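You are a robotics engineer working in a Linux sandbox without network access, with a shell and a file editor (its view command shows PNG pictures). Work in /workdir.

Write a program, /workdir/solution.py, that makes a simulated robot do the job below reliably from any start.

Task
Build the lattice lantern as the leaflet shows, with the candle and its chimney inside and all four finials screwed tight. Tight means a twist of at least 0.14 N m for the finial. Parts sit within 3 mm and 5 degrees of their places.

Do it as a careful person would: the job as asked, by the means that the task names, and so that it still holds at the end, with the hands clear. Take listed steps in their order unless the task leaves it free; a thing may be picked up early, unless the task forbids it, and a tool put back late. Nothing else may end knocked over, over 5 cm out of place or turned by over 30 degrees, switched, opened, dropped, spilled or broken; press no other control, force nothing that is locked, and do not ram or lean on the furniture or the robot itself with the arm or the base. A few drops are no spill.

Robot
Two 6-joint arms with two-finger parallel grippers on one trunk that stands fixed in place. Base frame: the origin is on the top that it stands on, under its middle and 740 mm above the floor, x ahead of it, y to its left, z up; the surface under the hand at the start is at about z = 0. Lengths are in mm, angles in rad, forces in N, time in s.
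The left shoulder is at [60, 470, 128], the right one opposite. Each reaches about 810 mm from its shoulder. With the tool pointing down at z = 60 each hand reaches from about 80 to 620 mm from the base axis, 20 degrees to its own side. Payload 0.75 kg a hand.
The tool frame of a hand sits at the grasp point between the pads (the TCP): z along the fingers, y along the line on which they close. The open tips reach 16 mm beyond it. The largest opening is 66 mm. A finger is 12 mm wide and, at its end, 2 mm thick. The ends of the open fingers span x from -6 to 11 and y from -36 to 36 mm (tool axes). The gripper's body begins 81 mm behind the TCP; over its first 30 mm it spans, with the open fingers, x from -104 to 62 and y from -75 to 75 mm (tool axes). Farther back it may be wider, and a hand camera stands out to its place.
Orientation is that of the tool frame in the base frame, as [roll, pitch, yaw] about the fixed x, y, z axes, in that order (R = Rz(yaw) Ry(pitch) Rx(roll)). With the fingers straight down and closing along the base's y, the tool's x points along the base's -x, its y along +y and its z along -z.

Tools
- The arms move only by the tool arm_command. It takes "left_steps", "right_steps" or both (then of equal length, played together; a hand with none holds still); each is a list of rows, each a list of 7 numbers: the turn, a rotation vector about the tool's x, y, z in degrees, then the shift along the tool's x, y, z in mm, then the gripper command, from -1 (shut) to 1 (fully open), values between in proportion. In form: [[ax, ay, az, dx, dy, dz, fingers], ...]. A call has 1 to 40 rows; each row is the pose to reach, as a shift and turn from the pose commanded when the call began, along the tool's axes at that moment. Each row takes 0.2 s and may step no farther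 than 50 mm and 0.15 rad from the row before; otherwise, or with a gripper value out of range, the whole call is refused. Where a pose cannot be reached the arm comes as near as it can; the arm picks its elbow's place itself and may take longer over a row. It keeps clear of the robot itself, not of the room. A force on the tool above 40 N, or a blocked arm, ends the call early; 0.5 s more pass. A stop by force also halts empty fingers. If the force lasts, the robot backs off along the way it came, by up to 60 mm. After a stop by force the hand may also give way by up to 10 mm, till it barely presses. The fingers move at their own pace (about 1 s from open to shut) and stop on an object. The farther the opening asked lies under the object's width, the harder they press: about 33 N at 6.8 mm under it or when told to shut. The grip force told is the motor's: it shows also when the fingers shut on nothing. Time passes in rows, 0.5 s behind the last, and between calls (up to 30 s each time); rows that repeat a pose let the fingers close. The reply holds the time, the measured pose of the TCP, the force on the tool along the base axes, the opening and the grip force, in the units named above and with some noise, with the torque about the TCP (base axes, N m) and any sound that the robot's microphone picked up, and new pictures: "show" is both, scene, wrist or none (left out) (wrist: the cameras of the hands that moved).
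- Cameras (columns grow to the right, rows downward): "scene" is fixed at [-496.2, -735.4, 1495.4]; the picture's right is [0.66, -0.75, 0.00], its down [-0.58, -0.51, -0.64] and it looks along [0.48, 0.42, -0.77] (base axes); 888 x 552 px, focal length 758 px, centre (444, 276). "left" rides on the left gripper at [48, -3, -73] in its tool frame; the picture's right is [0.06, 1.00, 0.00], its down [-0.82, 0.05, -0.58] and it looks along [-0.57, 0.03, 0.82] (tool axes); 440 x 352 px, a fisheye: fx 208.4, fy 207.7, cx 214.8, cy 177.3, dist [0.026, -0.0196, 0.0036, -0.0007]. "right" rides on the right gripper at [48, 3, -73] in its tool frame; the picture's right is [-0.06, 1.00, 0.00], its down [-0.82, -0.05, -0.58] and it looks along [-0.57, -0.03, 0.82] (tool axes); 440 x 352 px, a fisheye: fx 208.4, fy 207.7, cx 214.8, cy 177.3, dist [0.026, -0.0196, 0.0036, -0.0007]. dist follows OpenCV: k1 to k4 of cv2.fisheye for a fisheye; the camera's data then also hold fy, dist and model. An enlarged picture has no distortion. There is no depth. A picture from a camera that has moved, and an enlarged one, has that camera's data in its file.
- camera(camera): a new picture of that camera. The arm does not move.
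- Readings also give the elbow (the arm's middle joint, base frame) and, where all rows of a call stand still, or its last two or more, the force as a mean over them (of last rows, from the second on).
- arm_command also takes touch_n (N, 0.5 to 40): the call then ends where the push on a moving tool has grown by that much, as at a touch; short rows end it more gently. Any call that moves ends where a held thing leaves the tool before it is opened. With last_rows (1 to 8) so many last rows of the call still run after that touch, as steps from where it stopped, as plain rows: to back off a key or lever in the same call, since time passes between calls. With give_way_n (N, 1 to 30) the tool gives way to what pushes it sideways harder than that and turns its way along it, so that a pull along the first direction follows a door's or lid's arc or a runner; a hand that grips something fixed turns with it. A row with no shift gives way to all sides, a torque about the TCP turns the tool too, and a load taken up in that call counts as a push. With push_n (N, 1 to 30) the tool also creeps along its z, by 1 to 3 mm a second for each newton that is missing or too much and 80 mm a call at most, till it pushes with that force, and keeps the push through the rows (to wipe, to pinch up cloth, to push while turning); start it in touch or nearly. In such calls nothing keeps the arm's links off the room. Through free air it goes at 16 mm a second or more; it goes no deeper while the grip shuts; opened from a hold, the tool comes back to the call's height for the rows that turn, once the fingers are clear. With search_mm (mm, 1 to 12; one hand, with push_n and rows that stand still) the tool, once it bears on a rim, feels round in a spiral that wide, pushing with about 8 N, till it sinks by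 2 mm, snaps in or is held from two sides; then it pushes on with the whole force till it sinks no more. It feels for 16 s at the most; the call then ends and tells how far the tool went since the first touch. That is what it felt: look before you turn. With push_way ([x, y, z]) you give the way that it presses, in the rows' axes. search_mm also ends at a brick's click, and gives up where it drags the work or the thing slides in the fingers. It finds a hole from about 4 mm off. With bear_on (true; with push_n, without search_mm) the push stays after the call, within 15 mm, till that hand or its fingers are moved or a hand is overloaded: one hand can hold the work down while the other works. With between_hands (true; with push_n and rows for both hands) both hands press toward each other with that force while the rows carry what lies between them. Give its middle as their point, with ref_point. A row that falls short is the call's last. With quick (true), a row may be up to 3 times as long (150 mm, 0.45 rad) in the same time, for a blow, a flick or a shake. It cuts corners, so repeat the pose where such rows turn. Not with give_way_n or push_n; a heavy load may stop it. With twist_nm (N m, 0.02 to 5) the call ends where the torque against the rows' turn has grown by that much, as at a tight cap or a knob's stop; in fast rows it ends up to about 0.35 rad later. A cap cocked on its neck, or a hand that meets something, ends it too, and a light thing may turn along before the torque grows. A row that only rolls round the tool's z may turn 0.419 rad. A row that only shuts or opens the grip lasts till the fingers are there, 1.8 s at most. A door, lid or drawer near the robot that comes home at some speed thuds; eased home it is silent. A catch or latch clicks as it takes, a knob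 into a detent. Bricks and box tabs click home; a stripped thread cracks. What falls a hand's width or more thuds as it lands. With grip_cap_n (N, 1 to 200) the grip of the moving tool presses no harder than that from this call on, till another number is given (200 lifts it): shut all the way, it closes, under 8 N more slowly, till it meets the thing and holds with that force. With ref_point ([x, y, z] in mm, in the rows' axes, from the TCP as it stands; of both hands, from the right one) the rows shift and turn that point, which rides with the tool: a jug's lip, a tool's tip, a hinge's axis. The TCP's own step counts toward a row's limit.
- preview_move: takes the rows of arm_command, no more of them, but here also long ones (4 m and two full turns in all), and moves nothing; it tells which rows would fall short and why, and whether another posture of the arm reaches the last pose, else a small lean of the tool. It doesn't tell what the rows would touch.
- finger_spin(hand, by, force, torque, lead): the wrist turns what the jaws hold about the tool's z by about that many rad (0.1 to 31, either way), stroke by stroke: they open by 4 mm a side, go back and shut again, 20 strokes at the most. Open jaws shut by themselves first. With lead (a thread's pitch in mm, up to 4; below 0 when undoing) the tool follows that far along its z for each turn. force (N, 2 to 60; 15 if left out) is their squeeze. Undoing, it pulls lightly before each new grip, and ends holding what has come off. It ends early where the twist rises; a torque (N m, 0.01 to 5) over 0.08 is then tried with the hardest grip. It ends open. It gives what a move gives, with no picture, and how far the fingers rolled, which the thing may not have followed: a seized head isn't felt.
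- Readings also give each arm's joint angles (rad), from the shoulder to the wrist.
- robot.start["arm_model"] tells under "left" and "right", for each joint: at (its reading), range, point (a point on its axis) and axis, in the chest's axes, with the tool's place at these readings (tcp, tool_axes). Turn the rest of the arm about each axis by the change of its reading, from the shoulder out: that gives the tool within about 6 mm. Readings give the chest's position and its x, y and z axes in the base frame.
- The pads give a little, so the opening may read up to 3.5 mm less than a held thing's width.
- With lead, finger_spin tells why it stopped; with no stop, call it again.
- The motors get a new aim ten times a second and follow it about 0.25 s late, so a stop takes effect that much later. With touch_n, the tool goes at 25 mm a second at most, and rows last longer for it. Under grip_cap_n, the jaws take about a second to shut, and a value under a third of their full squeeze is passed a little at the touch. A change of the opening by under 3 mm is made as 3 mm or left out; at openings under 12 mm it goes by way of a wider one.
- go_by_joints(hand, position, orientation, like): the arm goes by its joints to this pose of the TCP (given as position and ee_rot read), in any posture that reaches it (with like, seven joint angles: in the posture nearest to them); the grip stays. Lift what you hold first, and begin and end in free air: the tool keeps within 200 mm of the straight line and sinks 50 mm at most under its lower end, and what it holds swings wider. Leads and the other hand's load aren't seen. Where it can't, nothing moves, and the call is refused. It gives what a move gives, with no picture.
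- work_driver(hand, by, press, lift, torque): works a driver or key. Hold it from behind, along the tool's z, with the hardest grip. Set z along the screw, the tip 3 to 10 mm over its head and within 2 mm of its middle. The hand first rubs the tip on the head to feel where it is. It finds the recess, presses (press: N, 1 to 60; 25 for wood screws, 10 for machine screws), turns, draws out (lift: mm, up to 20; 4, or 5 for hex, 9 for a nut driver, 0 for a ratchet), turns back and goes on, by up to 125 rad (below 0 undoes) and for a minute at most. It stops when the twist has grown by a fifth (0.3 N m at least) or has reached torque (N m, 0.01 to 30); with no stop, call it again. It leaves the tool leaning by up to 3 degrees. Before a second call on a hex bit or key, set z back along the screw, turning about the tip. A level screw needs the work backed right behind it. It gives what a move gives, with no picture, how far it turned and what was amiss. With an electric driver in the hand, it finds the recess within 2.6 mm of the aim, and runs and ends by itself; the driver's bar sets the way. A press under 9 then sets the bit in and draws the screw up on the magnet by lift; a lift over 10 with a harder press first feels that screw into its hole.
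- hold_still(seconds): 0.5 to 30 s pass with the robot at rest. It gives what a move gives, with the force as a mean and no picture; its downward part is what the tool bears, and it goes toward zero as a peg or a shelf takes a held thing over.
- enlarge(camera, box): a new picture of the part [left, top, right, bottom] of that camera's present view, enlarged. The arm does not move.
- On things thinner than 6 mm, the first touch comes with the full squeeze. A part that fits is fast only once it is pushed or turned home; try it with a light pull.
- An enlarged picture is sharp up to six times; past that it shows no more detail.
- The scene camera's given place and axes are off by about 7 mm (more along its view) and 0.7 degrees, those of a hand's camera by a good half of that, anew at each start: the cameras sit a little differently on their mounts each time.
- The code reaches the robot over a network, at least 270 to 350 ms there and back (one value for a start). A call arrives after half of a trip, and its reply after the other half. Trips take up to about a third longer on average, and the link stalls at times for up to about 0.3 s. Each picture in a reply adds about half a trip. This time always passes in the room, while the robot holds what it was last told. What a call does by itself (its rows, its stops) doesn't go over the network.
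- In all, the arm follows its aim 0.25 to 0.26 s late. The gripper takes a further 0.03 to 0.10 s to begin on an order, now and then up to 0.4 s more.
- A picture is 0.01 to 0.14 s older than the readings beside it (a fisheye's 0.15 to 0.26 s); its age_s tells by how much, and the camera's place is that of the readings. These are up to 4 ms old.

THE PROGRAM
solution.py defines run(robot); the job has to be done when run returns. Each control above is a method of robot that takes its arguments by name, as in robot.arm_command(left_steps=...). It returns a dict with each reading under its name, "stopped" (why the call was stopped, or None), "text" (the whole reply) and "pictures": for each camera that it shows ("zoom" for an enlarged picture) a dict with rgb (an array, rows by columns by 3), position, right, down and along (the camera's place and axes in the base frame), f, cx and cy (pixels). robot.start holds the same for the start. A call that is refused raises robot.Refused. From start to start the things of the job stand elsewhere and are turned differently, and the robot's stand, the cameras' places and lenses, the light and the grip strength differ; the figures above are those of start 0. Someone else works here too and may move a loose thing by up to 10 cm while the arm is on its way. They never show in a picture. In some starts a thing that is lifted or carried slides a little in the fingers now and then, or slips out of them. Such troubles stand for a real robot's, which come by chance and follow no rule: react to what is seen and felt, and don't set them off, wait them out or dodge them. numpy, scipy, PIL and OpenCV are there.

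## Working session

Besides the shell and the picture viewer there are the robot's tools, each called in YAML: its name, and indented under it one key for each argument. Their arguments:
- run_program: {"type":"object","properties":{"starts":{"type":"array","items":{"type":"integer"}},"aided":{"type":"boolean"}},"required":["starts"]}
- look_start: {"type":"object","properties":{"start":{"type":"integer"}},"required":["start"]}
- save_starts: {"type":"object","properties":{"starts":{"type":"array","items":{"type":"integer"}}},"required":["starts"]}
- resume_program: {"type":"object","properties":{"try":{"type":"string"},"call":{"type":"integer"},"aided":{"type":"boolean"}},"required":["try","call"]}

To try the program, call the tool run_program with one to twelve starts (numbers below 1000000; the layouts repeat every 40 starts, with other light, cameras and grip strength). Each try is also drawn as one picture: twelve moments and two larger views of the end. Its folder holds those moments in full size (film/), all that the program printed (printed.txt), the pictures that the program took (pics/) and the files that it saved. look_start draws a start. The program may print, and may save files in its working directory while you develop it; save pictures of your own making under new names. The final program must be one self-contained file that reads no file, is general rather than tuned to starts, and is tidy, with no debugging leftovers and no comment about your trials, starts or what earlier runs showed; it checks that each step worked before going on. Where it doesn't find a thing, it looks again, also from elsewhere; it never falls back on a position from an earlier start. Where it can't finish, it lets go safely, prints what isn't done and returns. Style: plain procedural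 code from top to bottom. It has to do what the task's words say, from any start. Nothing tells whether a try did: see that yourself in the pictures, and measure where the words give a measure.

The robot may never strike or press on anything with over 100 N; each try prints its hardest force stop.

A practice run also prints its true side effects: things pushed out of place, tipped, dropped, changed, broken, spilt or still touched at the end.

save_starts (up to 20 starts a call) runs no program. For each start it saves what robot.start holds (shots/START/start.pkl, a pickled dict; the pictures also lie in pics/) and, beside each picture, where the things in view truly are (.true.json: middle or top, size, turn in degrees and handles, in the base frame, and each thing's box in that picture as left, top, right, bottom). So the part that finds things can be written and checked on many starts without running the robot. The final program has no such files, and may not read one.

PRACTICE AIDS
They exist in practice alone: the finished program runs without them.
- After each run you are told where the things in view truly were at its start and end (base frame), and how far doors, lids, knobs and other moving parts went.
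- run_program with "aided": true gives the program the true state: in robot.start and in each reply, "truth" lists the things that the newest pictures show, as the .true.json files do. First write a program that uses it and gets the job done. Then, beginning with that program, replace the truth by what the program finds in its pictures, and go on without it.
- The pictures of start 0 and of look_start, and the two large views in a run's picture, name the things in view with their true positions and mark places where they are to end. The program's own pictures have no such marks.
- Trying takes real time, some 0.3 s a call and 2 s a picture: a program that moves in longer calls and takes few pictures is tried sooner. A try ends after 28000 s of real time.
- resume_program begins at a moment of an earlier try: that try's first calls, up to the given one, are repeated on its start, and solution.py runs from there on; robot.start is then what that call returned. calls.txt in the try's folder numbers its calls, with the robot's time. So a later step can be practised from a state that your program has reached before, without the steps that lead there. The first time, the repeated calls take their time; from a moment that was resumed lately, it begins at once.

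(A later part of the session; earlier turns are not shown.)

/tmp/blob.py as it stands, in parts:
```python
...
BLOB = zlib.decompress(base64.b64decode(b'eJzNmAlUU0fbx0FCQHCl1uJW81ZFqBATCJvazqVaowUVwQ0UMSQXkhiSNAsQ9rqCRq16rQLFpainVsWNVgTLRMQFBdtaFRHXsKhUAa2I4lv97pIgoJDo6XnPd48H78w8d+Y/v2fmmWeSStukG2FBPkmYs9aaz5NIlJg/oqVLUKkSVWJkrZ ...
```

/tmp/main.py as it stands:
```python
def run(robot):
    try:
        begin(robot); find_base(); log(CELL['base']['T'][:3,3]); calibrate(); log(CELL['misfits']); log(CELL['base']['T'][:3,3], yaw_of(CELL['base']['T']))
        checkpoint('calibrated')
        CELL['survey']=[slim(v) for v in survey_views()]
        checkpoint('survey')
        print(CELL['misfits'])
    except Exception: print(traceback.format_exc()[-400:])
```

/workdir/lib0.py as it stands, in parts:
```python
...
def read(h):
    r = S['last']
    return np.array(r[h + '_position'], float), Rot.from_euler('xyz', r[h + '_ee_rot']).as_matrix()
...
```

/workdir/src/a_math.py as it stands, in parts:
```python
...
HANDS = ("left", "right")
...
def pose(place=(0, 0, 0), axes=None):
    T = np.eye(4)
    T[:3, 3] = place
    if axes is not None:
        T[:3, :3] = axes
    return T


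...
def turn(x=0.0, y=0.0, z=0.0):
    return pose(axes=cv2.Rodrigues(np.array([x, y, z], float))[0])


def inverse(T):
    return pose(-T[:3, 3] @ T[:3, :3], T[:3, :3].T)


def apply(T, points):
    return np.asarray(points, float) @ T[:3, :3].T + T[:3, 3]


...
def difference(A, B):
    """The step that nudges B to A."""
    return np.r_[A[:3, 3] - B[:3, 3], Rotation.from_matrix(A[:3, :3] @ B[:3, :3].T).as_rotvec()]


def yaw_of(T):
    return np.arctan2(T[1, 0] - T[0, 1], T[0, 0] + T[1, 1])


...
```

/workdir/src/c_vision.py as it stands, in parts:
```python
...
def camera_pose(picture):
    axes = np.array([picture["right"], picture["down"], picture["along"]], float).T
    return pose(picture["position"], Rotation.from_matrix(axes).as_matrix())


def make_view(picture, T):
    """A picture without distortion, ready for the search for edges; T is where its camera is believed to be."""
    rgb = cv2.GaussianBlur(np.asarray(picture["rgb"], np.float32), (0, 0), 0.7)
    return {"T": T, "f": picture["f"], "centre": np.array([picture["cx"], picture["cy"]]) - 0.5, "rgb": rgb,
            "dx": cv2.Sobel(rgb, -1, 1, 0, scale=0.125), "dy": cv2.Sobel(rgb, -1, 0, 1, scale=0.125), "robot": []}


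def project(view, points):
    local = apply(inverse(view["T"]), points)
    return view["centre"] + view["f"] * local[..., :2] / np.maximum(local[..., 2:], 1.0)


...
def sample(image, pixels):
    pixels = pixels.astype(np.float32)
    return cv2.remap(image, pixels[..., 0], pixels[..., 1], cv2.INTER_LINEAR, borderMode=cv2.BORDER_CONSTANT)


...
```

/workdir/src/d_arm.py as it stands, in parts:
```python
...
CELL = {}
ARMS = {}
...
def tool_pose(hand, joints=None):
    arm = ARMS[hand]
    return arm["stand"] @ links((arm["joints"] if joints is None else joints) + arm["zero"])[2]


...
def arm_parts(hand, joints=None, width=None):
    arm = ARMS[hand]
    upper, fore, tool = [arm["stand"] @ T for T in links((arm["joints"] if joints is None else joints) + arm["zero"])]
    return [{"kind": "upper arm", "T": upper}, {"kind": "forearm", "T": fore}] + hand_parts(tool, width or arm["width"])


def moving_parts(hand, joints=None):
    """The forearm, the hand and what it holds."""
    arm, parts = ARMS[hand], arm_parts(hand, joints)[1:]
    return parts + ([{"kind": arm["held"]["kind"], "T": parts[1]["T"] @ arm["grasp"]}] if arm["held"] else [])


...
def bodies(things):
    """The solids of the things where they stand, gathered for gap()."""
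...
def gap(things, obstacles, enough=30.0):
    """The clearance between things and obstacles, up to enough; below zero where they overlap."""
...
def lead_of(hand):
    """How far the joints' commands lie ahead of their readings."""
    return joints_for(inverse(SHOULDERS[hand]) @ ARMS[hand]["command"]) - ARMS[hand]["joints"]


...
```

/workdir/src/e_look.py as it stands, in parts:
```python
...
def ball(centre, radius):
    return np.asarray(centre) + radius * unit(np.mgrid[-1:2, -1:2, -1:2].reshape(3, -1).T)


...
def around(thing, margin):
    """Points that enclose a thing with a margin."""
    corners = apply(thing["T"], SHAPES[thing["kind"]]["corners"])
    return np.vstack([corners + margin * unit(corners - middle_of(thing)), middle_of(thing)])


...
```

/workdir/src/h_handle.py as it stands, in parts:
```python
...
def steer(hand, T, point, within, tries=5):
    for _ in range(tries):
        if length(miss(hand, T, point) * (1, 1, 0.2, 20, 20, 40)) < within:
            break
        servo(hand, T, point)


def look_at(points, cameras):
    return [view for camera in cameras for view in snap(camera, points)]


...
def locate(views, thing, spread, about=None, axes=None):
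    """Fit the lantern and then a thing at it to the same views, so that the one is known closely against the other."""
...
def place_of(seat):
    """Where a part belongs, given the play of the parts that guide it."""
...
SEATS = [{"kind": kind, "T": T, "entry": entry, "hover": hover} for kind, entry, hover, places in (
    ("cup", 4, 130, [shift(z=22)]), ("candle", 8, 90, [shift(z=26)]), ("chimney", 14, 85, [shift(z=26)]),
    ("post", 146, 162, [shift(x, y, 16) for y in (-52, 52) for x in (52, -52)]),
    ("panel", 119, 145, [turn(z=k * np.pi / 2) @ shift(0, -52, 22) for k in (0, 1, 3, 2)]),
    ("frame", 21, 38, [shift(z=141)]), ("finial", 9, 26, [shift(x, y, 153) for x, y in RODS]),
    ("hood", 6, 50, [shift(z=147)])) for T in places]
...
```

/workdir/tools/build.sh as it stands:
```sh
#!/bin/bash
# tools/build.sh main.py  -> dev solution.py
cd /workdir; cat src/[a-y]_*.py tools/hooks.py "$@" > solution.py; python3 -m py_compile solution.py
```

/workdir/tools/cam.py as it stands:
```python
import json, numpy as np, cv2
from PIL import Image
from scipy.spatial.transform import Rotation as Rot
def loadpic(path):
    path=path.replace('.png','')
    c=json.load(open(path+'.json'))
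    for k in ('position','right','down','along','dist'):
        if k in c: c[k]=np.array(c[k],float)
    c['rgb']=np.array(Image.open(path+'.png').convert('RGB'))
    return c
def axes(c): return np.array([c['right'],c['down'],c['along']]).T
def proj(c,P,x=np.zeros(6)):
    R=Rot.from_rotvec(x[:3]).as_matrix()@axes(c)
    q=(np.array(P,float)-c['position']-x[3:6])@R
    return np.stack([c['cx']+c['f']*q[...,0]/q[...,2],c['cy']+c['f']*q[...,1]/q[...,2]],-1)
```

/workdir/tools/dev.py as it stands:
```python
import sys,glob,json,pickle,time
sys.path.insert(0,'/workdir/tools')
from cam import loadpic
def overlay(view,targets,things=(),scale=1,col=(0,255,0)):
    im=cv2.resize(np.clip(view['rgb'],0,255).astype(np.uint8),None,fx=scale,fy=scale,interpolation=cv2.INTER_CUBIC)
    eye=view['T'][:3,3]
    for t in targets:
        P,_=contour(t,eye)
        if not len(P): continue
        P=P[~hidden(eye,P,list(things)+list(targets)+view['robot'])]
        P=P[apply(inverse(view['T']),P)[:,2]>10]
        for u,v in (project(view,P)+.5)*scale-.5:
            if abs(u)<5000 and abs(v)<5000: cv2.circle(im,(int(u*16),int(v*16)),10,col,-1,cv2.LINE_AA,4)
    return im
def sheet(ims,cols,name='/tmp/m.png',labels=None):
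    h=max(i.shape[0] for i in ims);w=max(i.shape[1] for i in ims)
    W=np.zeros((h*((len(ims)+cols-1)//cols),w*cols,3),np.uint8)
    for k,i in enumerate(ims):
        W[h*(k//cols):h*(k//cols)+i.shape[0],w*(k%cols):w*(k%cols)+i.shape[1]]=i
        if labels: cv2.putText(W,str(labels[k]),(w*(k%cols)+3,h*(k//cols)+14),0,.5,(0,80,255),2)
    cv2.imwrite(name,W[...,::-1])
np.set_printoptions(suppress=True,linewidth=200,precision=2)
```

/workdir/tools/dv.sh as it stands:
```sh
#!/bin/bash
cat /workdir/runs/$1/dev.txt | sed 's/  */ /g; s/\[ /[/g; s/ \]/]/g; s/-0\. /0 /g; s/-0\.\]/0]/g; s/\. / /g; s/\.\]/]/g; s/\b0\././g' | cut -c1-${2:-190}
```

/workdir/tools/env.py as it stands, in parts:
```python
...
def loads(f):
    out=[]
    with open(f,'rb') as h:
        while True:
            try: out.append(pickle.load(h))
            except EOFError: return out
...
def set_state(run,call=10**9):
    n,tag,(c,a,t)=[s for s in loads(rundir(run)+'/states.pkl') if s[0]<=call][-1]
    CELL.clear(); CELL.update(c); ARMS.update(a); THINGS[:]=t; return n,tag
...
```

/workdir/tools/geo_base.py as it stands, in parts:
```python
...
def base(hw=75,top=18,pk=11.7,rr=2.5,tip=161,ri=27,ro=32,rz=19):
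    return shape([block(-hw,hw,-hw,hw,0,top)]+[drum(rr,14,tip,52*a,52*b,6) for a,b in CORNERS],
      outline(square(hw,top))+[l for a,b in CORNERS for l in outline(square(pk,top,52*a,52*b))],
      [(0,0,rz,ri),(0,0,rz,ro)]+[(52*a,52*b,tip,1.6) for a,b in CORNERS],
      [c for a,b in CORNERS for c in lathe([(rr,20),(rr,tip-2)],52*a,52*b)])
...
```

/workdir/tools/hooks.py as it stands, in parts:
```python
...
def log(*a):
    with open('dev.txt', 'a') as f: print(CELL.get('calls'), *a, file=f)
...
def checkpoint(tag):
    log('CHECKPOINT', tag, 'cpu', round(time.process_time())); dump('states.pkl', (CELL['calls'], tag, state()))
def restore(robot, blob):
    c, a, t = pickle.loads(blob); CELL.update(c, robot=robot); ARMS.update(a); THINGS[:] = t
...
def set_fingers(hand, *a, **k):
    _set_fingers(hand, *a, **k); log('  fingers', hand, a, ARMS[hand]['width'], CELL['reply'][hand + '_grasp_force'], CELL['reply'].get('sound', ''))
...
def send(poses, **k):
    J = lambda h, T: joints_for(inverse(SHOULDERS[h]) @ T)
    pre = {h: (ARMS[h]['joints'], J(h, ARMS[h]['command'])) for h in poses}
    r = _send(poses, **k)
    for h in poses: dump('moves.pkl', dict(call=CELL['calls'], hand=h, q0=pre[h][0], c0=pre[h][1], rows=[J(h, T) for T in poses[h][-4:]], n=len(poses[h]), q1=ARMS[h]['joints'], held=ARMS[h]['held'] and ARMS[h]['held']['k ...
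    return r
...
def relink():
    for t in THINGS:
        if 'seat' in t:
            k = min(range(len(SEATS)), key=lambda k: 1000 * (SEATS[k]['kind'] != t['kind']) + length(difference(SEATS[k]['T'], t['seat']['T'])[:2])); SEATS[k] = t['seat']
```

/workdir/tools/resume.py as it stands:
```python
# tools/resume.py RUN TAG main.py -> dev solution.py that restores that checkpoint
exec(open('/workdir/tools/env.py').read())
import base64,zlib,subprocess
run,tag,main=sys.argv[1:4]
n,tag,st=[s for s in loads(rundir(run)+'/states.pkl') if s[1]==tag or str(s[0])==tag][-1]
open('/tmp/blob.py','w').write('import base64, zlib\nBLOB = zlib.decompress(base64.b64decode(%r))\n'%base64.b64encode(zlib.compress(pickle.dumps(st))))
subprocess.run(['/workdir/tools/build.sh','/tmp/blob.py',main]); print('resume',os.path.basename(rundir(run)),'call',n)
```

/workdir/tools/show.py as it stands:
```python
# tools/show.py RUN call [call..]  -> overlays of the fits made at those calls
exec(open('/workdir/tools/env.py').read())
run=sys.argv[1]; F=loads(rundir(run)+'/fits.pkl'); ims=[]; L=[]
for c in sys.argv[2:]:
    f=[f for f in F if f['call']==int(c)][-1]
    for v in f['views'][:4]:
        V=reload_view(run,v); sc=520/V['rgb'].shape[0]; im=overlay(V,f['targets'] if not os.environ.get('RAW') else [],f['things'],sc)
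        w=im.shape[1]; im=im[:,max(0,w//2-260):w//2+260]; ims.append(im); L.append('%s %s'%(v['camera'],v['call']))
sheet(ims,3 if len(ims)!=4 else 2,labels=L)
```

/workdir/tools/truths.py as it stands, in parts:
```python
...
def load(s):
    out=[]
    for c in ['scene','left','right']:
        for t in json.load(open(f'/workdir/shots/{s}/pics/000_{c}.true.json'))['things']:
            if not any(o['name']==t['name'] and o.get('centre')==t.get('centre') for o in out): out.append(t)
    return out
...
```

resume_program:
  try: "013_start19"
  call: 64

```text
start 19: the program ran to its end; ended at 362 s after 62 calls; force stops 0; side effects: none; picture: runs/021_start19/film.png
truly, at the start (base frame, mm): grooved post middle [380.0, 325.0, 75.0], turned -90.0 degrees; lattice panel middle [240.0, 295.0, 71.0], turned 0.0 degrees; grooved post middle [380.0, 270.0, 75.0], turned -90.0 degrees; lattice panel middle [240.0, 250.0, 71.0], turned 0.0 degrees; grooved post middle [380.0, 215.0, 75.0], turned -90.0 degrees; lattice panel middle [240.0, 205.0, 71.0], turned 0.0 degrees; grooved post middle [380.0, 160.0, 75.0], turned -90.0 degrees; lattice panel middle [240.0, 160.0, 71.0], turned 0.0 degrees; candle cup middle [208.0, -150.0, 21.0], turned -73.0 degrees; pillar candle middle [206.0, -8.0, 42.0], turned -24.0 degrees; chimney middle [224.0, -348.0, 65.0], turned 95.0 degrees; top frame middle [360.0, -170.0, 18.0], turned -90.0 degrees; copper hood middle [366.0, -356.0, 38.0], turned 141.0 degrees; finial middle [135.0, 294.0, 15.0], turned -166.0 degrees; finial middle [216.0, 49.0, 21.0], turned 88.0 degrees; finial middle [435.0, 179.0, 21.0], turned -112.0 degrees
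truly, at the end (base frame, mm): grooved post middle [380.0, 325.0, 75.0], turned -90.0 degrees; lattice panel middle [240.0, 295.0, 71.0], turned 0.0 degrees; grooved post middle [380.0, 270.0, 75.0], turned -90.0 degrees; lattice panel middle [240.0, 250.0, 71.0], turned 0.0 degrees; grooved post middle [380.0, 215.0, 75.0], turned -90.0 degrees; lattice panel middle [240.0, 205.0, 71.0], turned 0.0 degrees; grooved post middle [380.0, 160.0, 75.0], turned -90.0 degrees; lattice panel middle [240.0, 160.0, 71.0], turned 0.0 degrees; candle cup middle [208.0, -150.0, 21.0], turned -73.0 degrees; pillar candle middle [206.0, -8.0, 42.0], turned -24.0 degrees; chimney middle [224.0, -348.0, 65.0], turned 95.0 degrees; top frame middle [360.0, -170.0, 18.0], turned -90.0 degrees; copper hood middle [366.0, -356.0, 38.0], turned 141.0 degrees; finial middle [361.0, 48.0, 184.0], turned 138.0 degrees; finial middle [216.0, 49.0, 21.0], turned 88.0 degrees; finial middle [435.0, 179.0, 21.0], turned -112.0 degrees
```

```bash
cd /workdir && tools/dv.sh 021_start19 250 | grep -v servo
```

```text
64 PULL right 0 -21.4385867413741 [-14.16 -14.12]
67 fit rod .68 | r66 .68/69 s67 .00/0 | [.3 .5 -.1 .2 -.1 0] [0 0 .1 0 0 0]
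68 move_ -> [.5 .7 1.3 .5 -.1 0] z 170.7 lead [0 -9 4 4 -13 -4] Fz 5
69 move_ -> [.8 -.7 .7 0 -.1 0] z 154.2 lead [-3 -20 4 4 -7 -5] Fz 4
72 fingers right (0, 33) 4.4 33.6 
73 move_ -> [-.2 -.3 1.7 0 -.1 .1] z 12.2 lead [4 -48 2 2 -4 -1] Fz 1
74 fingers right (13,) 13.6 .0 
75 move_ -> [1 -.1 -3.9 -.5 .2 .1] z 205.1 lead [0 -27 -15 2 3 -3] Fz -7
77 fit base .75 | r76 .78/315 s77 .70/241 | [-.3 -.6 0 0 0 .3] [0 -.1 0 0 0 0]
77 BASE [310.93 -2.7] .2584912963930738
78 CHECKPOINT towed cpu 1
78 PLAN left 0 0 -24.845782113078258 [0 0 19]
83 fit finial .50 | l82 .53/111 s83 .17/12 | [.3 -.7 0 .1 0 0] [0 0 0 0 0 0]
84 move_ -> [-1.4 1 -1.8 .5 .4 -.1] z 29.4 lead [-3 5 4 3 -6 -2] Fz 7
86 move_ -> [-.6 2 -1.2 .5 .3 0] z 11.8 lead [-1 1 5 -2 -3 3] Fz 7
88 fingers left (0, 25) 20.4 22.3 
89 move_ -> [.1 .8 -.8 .2 -.1 0] z 46.4 lead [-1 -22 -13 0 1 -1] Fz -10
94 fit finial .72 base .74 | l92 .71/315 r93 .72/129 s94 .78/155 | [-.4 -.3 -.4 -.3 -.2 0] [-.1 -.1 0 0 0 -.1]
94 GRASP [.16 .21 18.42]
95 move_ -> [-.4 -.1 2.9 -.4 -.2 -.3] z 178.1 lead [3 -27 1 -3 -4 4] Fz 7
98 fit finial .52 base .74 | l96 .70/293 r97 .57/127 s98 .77/154 | [.1 -.4 -.9 1.4 .9 0] [0 .1 0 0 0 0]
101 CHECKPOINT over cpu 3
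105 sway -> [.1 -.4 -.6 0 .4 .1] z 168.6 lead [-1 -41 -9 0 2 -1] Fz 2
108 fit finial .66 base .75 | l106 .71/285 r107 .72/116 s108 .78/154 | [-.1 .4 .9 -.6 -.3 0] [-.1 .5 0 0 0 .3]
108 H 4.550627222680674
108 CHECKPOINT on cpu 3
109 STOPPED the arm has no room for the strokes
109 clock: 267.4
left_position: [364.7, 50.8, 163.7]
left_ee_rot: [3.136, -.004, -.857]
left_ft_force: [7.4, -7.6, 5.1]
left_wrist_torque: [.21, .28, -.02]
left_width: 16.8
left_grasp_force: 13.2
left_joint angles: [.941, .597, .0, .906, .005, 1.634, -3.06]
left_elbow: [188.2, 294.1, 342.8]
right_position: [338.5, -64.5, 271.7]
right_ee_rot: [2.288, .544, -3.063]
right_ft_force: [.2, .0, 5.1]
right_wrist_torque: [-.22, .16, .21]
right_width: 13.6
right_grasp_force: .1
right_joint angles: [.843, -.07, .0, 1.799, .618, .562, .127]
right_elbow: [86.1, -441.0, 430.9]
chest position: [-.0, .0, 127.9]
chest axes: [[1.0, .0, .0], [.0, 1.0, .0], [.0, .0, 1.0]]
fingers roll
112 fit finial .39 base .73 | l110 .53/170 r111 .41/7 s112 .74/129 | [-.4 -.3 -.6 .2 -.2 0] [-.7 -1.7 0 0 0 -.1]
112 H [.43 1.44 4 -.46 -.91 -.24] tool [2.8 .46 -1.17] 3.0579976587007427 16.8
113 STOPPED the arm has no room for the strokes
113 clock: 292.9
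left_position: [364.2, 52.0, 162.0]
left_ee_rot: [-3.138, .002, -.825]
left_ft_force: [7.0, -9.1, 3.7]
left_wrist_torque: [.03, .11, .04]
left_width: 16.8
left_grasp_force: 15.8
left_joint angles: [.942, .597, .0, .911, -.003, 
116 fit finial .50 base .74 | l114 .62/152 r115 .34/5 s116 .74/128 | [-.3 -.5 -1.5 .1 -.1 0] [.5 -.1 0 0 0 -.1]
116 H [-.42 1.19 2.45 -.39 -.97 -.11] tool [1.02 .25 -2.86] 3.023840715994548 16.8
117 STOPPED the force on the tool changed by as much as was asked; the commanded pose is now the measured one
117 clock: 327.8
left_position: [362.9, 52.6, 181.0]
left_ee_rot: [-3.131, .007, -.857]
left_ft_force: [9.2, -13.5, 5.0]
left_wrist_torque: [.26, .11, .02]
left_width: 65.6
left_grasp_force: .2
left_joint angles: [.948, .606, .0, .831, -.01, 1
120 fit finial .54 base .65 | l118 .58/274 r119 .53/29 s120 .69/151 | [0 -.4 .8 .1 -.2 0] [-.2 .1 0 0 0 -.1]
120 H [-.33 .79 3.25 -.3 -1.14 -.01] tool [-.18 -.45 16.13] 3.0531324667489024 65.6
121 STOPPED the grip shut on nothing
121 clock: 356.9
left_position: [362.3, 53.4, 158.8]
left_ee_rot: [-3.122, .009, -.866]
left_ft_force: [5.5, -9.6, 3.2]
left_mean force: [4.07, -4.66, 1.95]
left_wrist_torque: [.25, .23, -.02]
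left_width: 13.6
left_grasp_force: 15.9
left_joint angle
124 fit finial .51 base .73 | l122 .62/152 r123 .40/6 s124 .74/126 | [-.2 -.1 -.4 0 -.1 0] [-.3 -.4 0 0 0 0]
124 H [-.26 1.05 2.81 -.28 -1.2 -.02] tool [-1.29 -.22 -6.03] 3.0583806301724983 13.6
124 CHECKPOINT spun cpu 4
126 move_ -> [-.4 -.2 2.3 -.3 -.2 -.4] z 191.9 lead [-1 -8 -13 2 -1 9] Fz -11
126 PLAN [452.62 182.52 20.28] [-.94 -.08 -.33] -inf None None
126 PLAN [202.44 44.39 24.44] [.89 .41 -.19] -inf None None
126 CHECKPOINT stood cpu 4
```

```bash
cd /workdir && python3 - <<'E'
exec(open('/workdir/tools/env.py').read())
for r in loads('/workdir/runs/021_start19/reads.pkl'):
    if r['call'] in (105,109,113,117,121): print(r['call'],r['left_position'],r['left_joint angles'][-1],r['text'].split('1.0]]')[-1], {k:v for k,v in r.items() if not k.startswith(('left','right','chest','text'))})
E
python3 tools/show.py 021_start19 108 112 120; ls runs/021_start19/film; cat runs/021_start19/printed.txt | tail -5
```

```text
105 [363.3, 54.7, 188.0] -0.211  {'stopped': None, 'clock': 235.1, 'call': 105}
109 [364.7, 50.8, 163.7] -3.06 
fingers rolled: 2.496
strokes: 5
stopped: the arm has no room for the strokes {'stopped': 'the arm has no room for the strokes', 'clock': 267.4, 'fingers rolled': 2.496, 'strokes': 5, 'call': 109}
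113 [364.2, 52.0, 162.0] -3.025 
fingers rolled: 0.052
strokes: 3
stopped: the arm has no room for the strokes {'stopped': 'the arm has no room for the strokes', 'clock': 292.9, 'fingers rolled': 0.052, 'strokes': 3, 'call': 113}
117 [362.9, 52.6, 181.0] -3.054 
stopped: the force on the tool changed by as much as was asked; the commanded pose is now the measured one
fingers rolled: 0.0
strokes: 0 {'stopped': 'the force on the tool changed by as much as was asked; the commanded pose is now the measured one', 'clock': 327.8, 'fingers rolled': 0.0, 'strokes': 0, 'call': 117}
121 [362.3, 53.4, 158.8] -3.058 
fingers rolled: 0.017
strokes: 1
stopped: the grip shut on nothing {'stopped': 'the grip shut on nothing', 'clock': 356.9, 'fingers rolled': 0.017, 'strokes': 1, 'call': 121}
00_0s.png
01_16s.png
02_36s.png
03_54s.png
04_76s.png
05_93s.png
06_122s.png
07_151s.png
08_182s.png
09_218s.png
10_293s.png
11_362s.png
```

View /tmp/m.png

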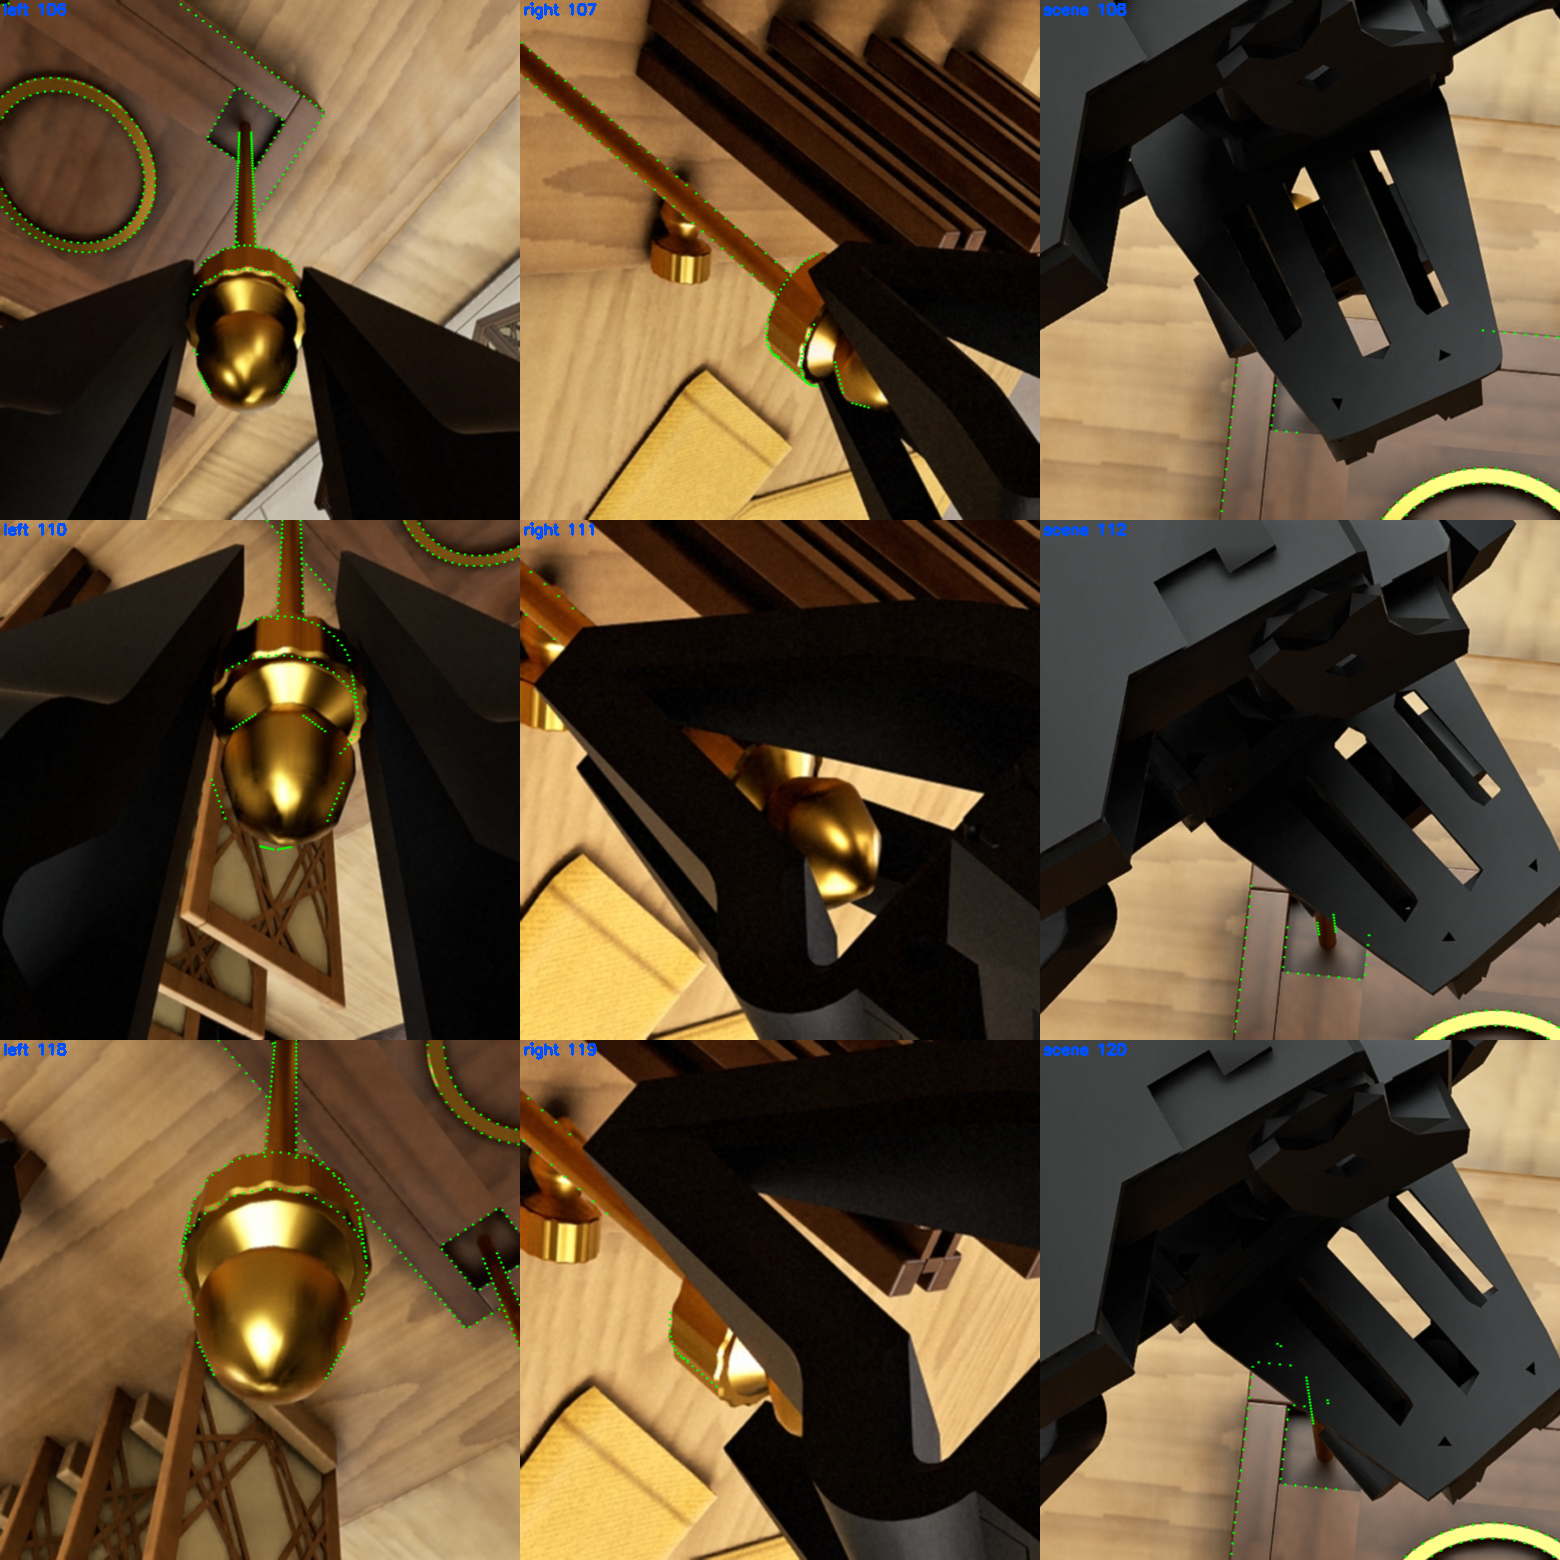

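```bash
cd /workdir && cp /tmp/m1.py /tmp/m_tow.py
cat > /tmp/m1.py <<'E'
def roll(hand, angle, stride, **options):
    by = angle - ARMS[hand]["joints"][5]
    send({hand: [ARMS[hand]["command"] @ turn(z=a) for a in np.linspace(0, by, 2 + int(abs(by) / stride))[1:]]}, **options)
def run(robot):
    try:
        restore(robot, BLOB); base=CELL['base']; relink(); hand='left'; arm=ARMS[hand]; f=arm['held']; seat=SEATS[12]; arm['held']=None
        def st(tag): r=CELL['reply']; log(tag,'tool',(inverse(place_of(seat))@tool_pose(hand))[:3,3],'q %.2f'%arm['joints'][5],'w',arm['width'],'tq',r['left_wrist_torque'][2],'lead',np.round(lead_of(hand)*1000))
        for k in range(7):
            set_fingers(hand,0,20); st('shut')
            try: roll(hand,2.8,0.14,twist_nm=0.2); tight=False
            except Setback as e: tight=True; log(CELL['reply']['text'].split('1.0]]')[-1])
            st('rolled')
            if tight:
                for i in range(5): roll(hand,arm['joints'][5]+0.02,0.01); st('more')
            set_fingers(hand,34)
            locate(look_at(np.vstack([around(f,15),ball(f['T'][:3,3],45)]),(*HANDS,'scene')),f,[.5,.5,2,.01,.01,0]); log('H',difference(f['T'],place_of(seat))[:3],'yaw',np.degrees(yaw_of(base['T'])))
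            if tight: break
            roll(hand,-2.8,0.4); st('back')
            T=pose(apply(place_of(seat),(0,0,20.5)))@turn(z=np.arctan2(tool_pose(hand)[1,0],tool_pose(hand)[0,0]))@turn(x=np.pi)
            steer(hand,T,(0,0,12),0.7,3)
        checkpoint('spun')
    except Exception: print(traceback.format_exc()[-600:]); checkpoint('end')
E
python3 tools/resume.py 021_start19 on /tmp/m1.py; python3 - <<'E'
exec(open('/workdir/tools/env.py').read())
set_state('021_start19',108)
o=bodies(arm_parts('right'))
print([round(gap(moving_parts('left',np.r_[ARMS['left']['joints'][:5],a]),o,99)) for a in np.linspace(-2.8,2.8,12)])
E
```

```text
resume 021_start19 call 108
[39, 34, 30, 33, 23, 19, 37, 2, 9, 39, 21, 20]
```

```bash
cd /workdir && sed -i "s/arm\['held'\]=None$/arm['held']=None; park('right')/" /tmp/m1.py && python3 tools/resume.py 021_start19 on /tmp/m1.py
```

```text
resume 021_start19 call 108
```

resume_program:
  try: "021_start19"
  call: 108

```text
start 19: the program ran to its end; ended at 367 s after 50 calls; force stops 0; side effects: none; picture: runs/022_start19/film.png
truly, at the start (base frame, mm): grooved post middle [380.0, 325.0, 75.0], turned -90.0 degrees; lattice panel middle [240.0, 295.0, 71.0], turned 0.0 degrees; grooved post middle [380.0, 270.0, 75.0], turned -90.0 degrees; lattice panel middle [240.0, 250.0, 71.0], turned 0.0 degrees; grooved post middle [380.0, 215.0, 75.0], turned -90.0 degrees; lattice panel middle [240.0, 205.0, 71.0], turned 0.0 degrees; grooved post middle [380.0, 160.0, 75.0], turned -90.0 degrees; lattice panel middle [240.0, 160.0, 71.0], turned 0.0 degrees; candle cup middle [208.0, -150.0, 21.0], turned -73.0 degrees; pillar candle middle [206.0, -8.0, 42.0], turned -24.0 degrees; chimney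 middle [224.0, -348.0, 65.0], turned 95.0 degrees; top frame middle [360.0, -170.0, 18.0], turned -90.0 degrees; copper hood middle [366.0, -356.0, 38.0], turned 141.0 degrees; finial middle [135.0, 294.0, 15.0], turned -166.0 degrees; finial middle [216.0, 49.0, 21.0], turned 88.0 degrees; finial middle [435.0, 179.0, 21.0], turned -112.0 degrees
truly, at the end (base frame, mm): grooved post middle [380.0, 325.0, 75.0], turned -90.0 degrees; lattice panel middle [240.0, 295.0, 71.0], turned 0.0 degrees; grooved post middle [380.0, 270.0, 75.0], turned -90.0 degrees; lattice panel middle [240.0, 250.0, 71.0], turned 0.0 degrees; grooved post middle [380.0, 215.0, 75.0], turned -90.0 degrees; lattice panel middle [240.0, 205.0, 71.0], turned 0.0 degrees; grooved post middle [380.0, 160.0, 75.0], turned -90.0 degrees; lattice panel middle [240.0, 160.0, 71.0], turned 0.0 degrees; candle cup middle [208.0, -150.0, 21.0], turned -73.0 degrees; pillar candle middle [206.0, -8.0, 42.0], turned -24.0 degrees; chimney middle [224.0, -348.0, 65.0], turned 95.0 degrees; top frame middle [360.0, -170.0, 18.0], turned -90.0 degrees; copper hood middle [366.0, -356.0, 38.0], turned 141.0 degrees; finial middle [367.0, 50.0, 180.0], turned 39.0 degrees; finial middle [216.0, 49.0, 21.0], turned 88.0 degrees; finial middle [435.0, 179.0, 21.0], turned -112.0 degrees
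```

```bash
cd /workdir && tools/dv.sh 022_start19 200 | grep -v "servo\|fingers"
```

```text
110 shut tool [-.31 -.11 23.15] q .21 w 19.6 tq .03 lead [-1 -41 -9 -1 2 0]
111 rolled tool [-1.11 .09 24.32] q 2.79 w 19.6 tq .06 lead [0 -43 -1 0 -8 8]
114 fit finial .56 base .73 | l113 .68/392 s114 .73/193 | [.2 -.1 -.6 0 0 0] [.7 0 0 0 0 -.2]
114 H [-.35 .01 3.95] yaw .2625402040990552
115 back tool [-1.74 -.26 23.54] q -2.78 w 33.6 tq -.03 lead [1 -41 -7 0 0 -16]
119 shut tool [.73 -.47 20.61] q -2.78 w 19.6 tq -.03 lead [3 -6 -9 -1 0 0]
120 rolled tool [2.23 -.48 19.82] q 2.79 w 19.6 tq .06 lead [0 -7 -10 0 5 10]
123 fit finial .53 base .72 | l122 .65/377 s123 .74/208 | [.6 0 -2.3 -.3 0 0] [1.2 .5 0 0 0 -.7]
123 H [-1.55 .13 1.64] yaw -.41616964161474884
124 back tool [-.08 .11 19.87] q -2.78 w 33.6 tq .0 lead [0 -12 -1 1 -6 -16]
125 shut tool [.32 -.49 20.2] q -2.80 w 19.6 tq .03 lead [0 -10 -2 0 -1 -4]
126 rolled tool [1.32 .12 19.5] q 2.79 w 19.6 tq .05 lead [0 -14 1 -4 -4 10]
129 fit finial .52 base .73 | l128 .67/404 s129 .72/224 | [.5 .5 -.8 -.3 0 0] [.5 .5 0 0 0 .1]
129 H [-1.49 .01 .81] yaw -.35203838874978205
130 back tool [.78 -.39 18.4] q -2.79 w 33.6 tq -.05 lead [0 -12 -5 -4 0 -2]
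133 shut tool [.39 .12 22.49] q -2.79 w 19.6 tq .03 lead [0 -11 -8 -1 0 1]
134 rolled tool [1.08 -.17 21.96] q 2.80 w 19.6 tq .02 lead [-2 -16 -1 3 -3 5]
137 fit finial .51 base .73 | l136 .66/407 s137 .74/210 | [.8 -.1 -1.1 -.2 .2 0] [.8 .1 0 0 0 -.4]
137 H [-1.81 .19 -.28] yaw -.7473172160264842
138 back tool [.06 -.01 19.87] q -2.79 w 33.6 tq -.03 lead [-1 -16 -10 0 4 -8]
139 shut tool [.06 -.01 19.87] q -2.79 w 19.6 tq -.01 lead [-1 -15 -10 1 4 -5]
140 rolled tool [-.65 .48 19.85] q 2.79 w 19.6 tq .04 lead [-1 -16 -9 0 -1 7]
143 fit finial .52 base .73 | l142 .68/413 s143 .72/222 | [.1 .5 -.3 -.2 -.1 0] [0 .5 0 0 0 .2]
143 H [-1.49 .01 -.54] yaw -.5026121565454154
144 back tool [.13 -.78 19.97] q -2.79 w 33.6 tq .01 lead [-1 -16 -10 0 3 -13]
146 shut tool [.03 -.18 19.76] q -2.80 w 19.6 tq .01 lead [-1 -16 -12 0 3 -4]
147 rolled tool [1.03 -.27 19.54] q 2.78 w 19.6 tq .07 lead [-2 -22 -2 0 -2 12]
150 fit finial .49 base .72 | l149 .66/406 s150 .72/215 | [.8 0 -.9 -.1 .1 0] [.7 .5 0 0 0 -.7]
150 H [-2 .07 -1.43] yaw -1.1716706642263492
151 back tool [-.49 -.12 20.24] q -2.78 w 33.6 tq -.01 lead [-2 -22 1 0 -6 -13]
152 shut tool [-.58 -.52 20.26] q -2.79 w 19.6 tq -.03 lead [-1 -21 -1 0 -2 -1]
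153 rolled tool [-.19 -.52 19.65] q 2.79 w 19.6 tq .08 lead [-2 -24 3 -1 -5 12]
156 fit finial .53 base .73 | l155 .68/411 s156 .72/222 | [0 0 -.6 -.1 -.1 0] [-.3 0 0 0 0 .2]
156 H [-1.52 -.05 -1.99] yaw -.9331375635020683
157 back tool [.2 -.39 17.43] q -2.78 w 33.6 tq -.03 lead [-2 -24 -5 -1 -1 -15]
158 CHECKPOINT spun cpu 2
```

```bash
cd /workdir && cp /tmp/m1.py /tmp/m_roll.py
cat tools/dev.py | head -30; cat > /tmp/lf.py <<'E'
exec(open('/workdir/tools/env.py').read())
ims=[];L=[]
for s in range(40):
    p=pickle.load(open(f'/workdir/shots/{s}/start.pkl','rb'))['pictures']['scene']; v=make_view(p,camera_pose(p))
    ys,xs=np.mgrid[650:-650:-4.5,0:880:4.5]; P=np.stack([xs,ys,0*xs],-1)
    im=sample(np.asarray(p['rgb'],np.float32),project(v,P)).astype(np.uint8)
    for x in (500,600): im[::3,int(x/4.5)]=(255,0,0)
    for y in (-300,0,300): im[int((650-y)/4.5),::4]=(0,0,255)
    ims.append(im);L.append(str(s))
sheet(ims,10,labels=L)
E
python3 /tmp/lf.py
```

```text
import sys,glob,json,pickle,time
sys.path.insert(0,'/workdir/tools')
from cam import loadpic
def overlay(view,targets,things=(),scale=1,col=(0,255,0)):
    im=cv2.resize(np.clip(view['rgb'],0,255).astype(np.uint8),None,fx=scale,fy=scale,interpolation=cv2.INTER_CUBIC)
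    eye=view['T'][:3,3]
    for t in targets:
        P,_=contour(t,eye)
        if not len(P): continue
        P=P[~hidden(eye,P,list(things)+list(targets)+view['robot'])]
        P=P[apply(inverse(view['T']),P)[:,2]>10]
        for u,v in (project(view,P)+.5)*scale-.5:
            if abs(u)<5000 and abs(v)<5000: cv2.circle(im,(int(u*16),int(v*16)),10,col,-1,cv2.LINE_AA,4)
    return im
def sheet(ims,cols,name='/tmp/m.png',labels=None):
    h=max(i.shape[0] for i in ims);w=max(i.shape[1] for i in ims)
    W=np.zeros((h*((len(ims)+cols-1)//cols),w*cols,3),np.uint8)
    for k,i in enumerate(ims):
        W[h*(k//cols):h*(k//cols)+i.shape[0],w*(k%cols):w*(k%cols)+i.shape[1]]=i
        if labels: cv2.putText(W,str(labels[k]),(w*(k%cols)+3,h*(k//cols)+14),0,.5,(0,80,255),2)
    cv2.imwrite(name,W[...,::-1])
np.set_printoptions(suppress=True,linewidth=200,precision=2)
```

View /tmp/m.png

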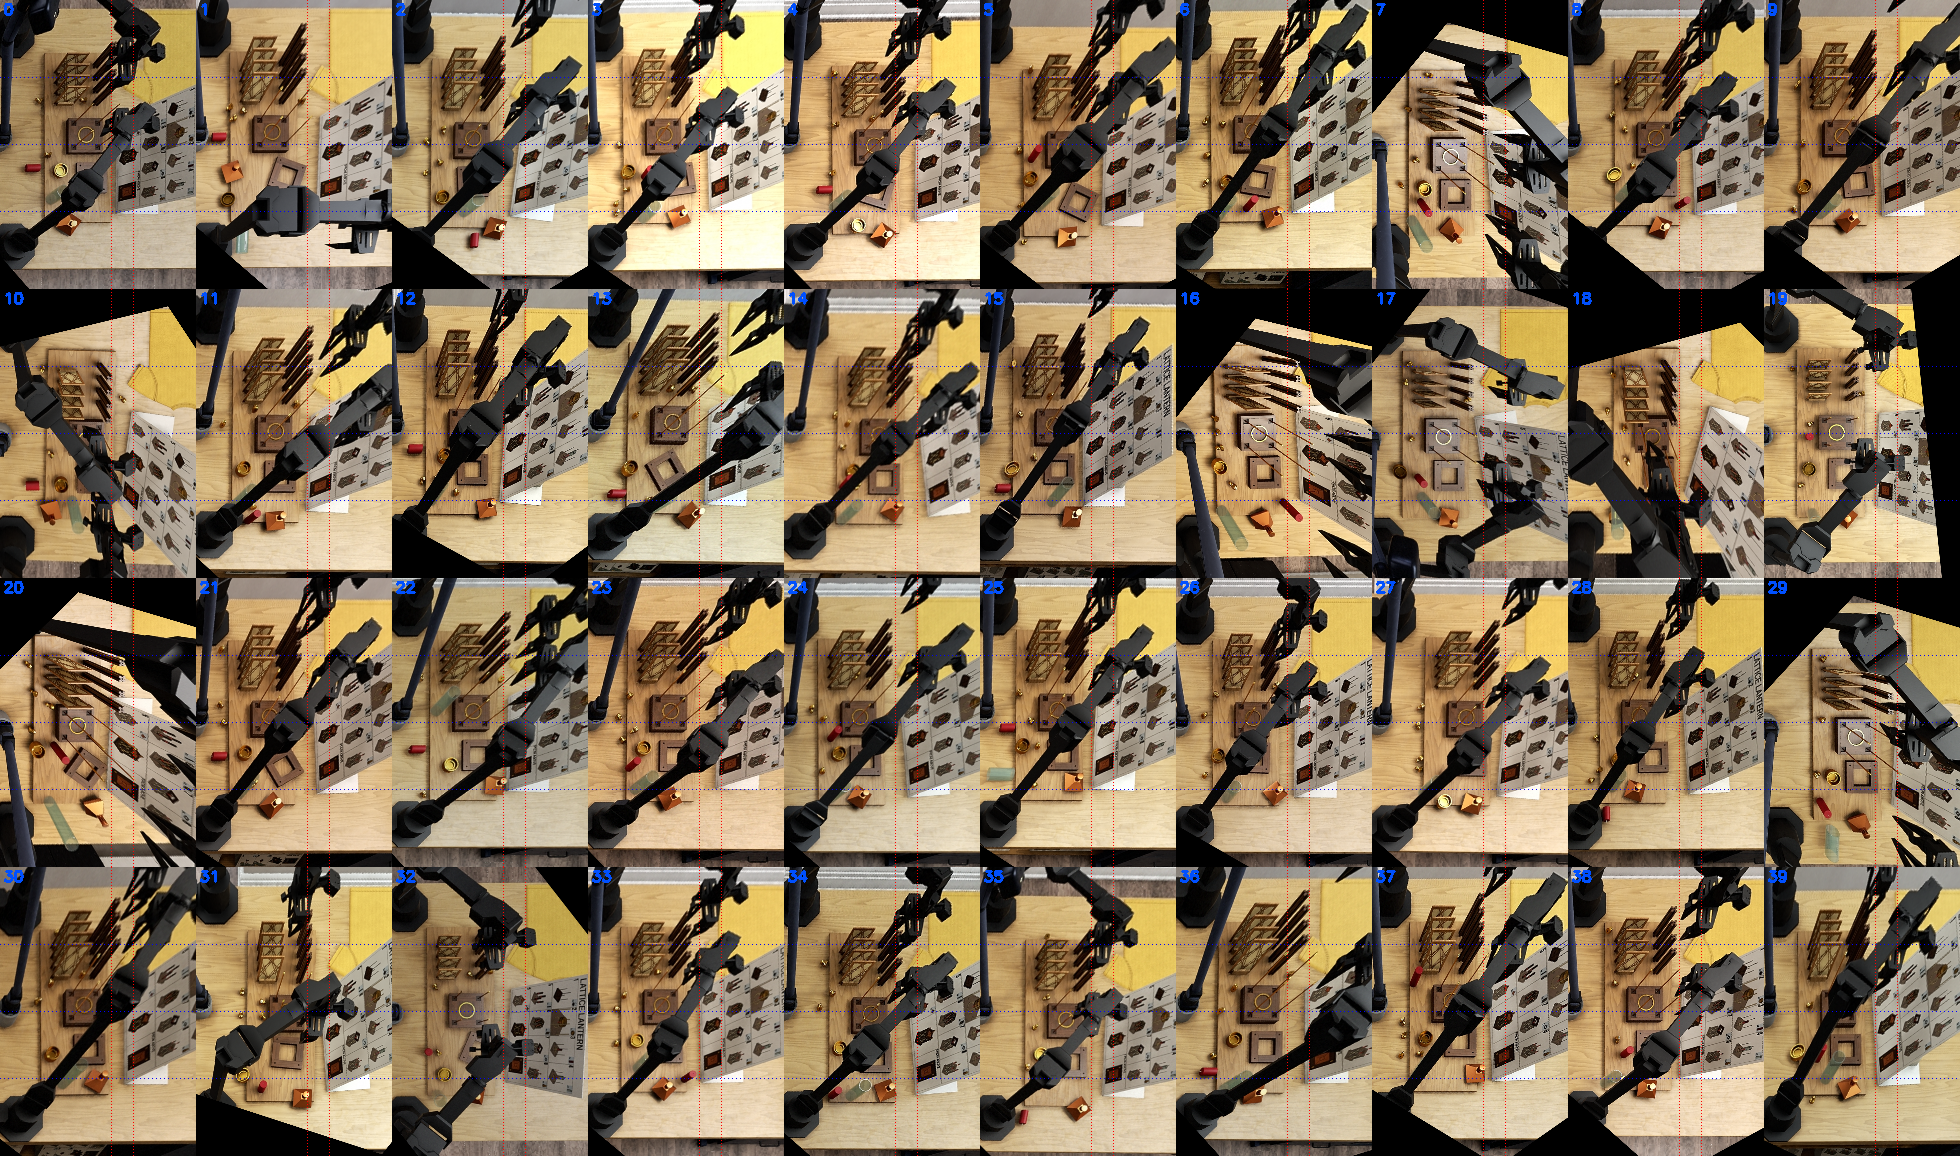

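```bash
cd /workdir && cat > /tmp/lf2.py <<'E'
exec(open('/workdir/tools/env.py').read())
ims=[];L=[]
for s in (1,18,32,28):
    p=pickle.load(open(f'/workdir/shots/{s}/start.pkl','rb'))['pictures']['scene']; v=make_view(p,camera_pose(p))
    c=project(v,np.array([620,-100,150.])).astype(int); x0,y0=max(0,c[0]-150),max(0,c[1]-125)
    ims.append(cv2.resize(np.asarray(p['rgb'],np.uint8)[y0:y0+250,x0:x0+300],None,fx=2,fy=2,interpolation=cv2.INTER_CUBIC));L.append(str((s,int(x0),int(y0))))
sheet(ims,2,labels=L)
E
python3 /tmp/lf2.py
```

```text
(no output)
```

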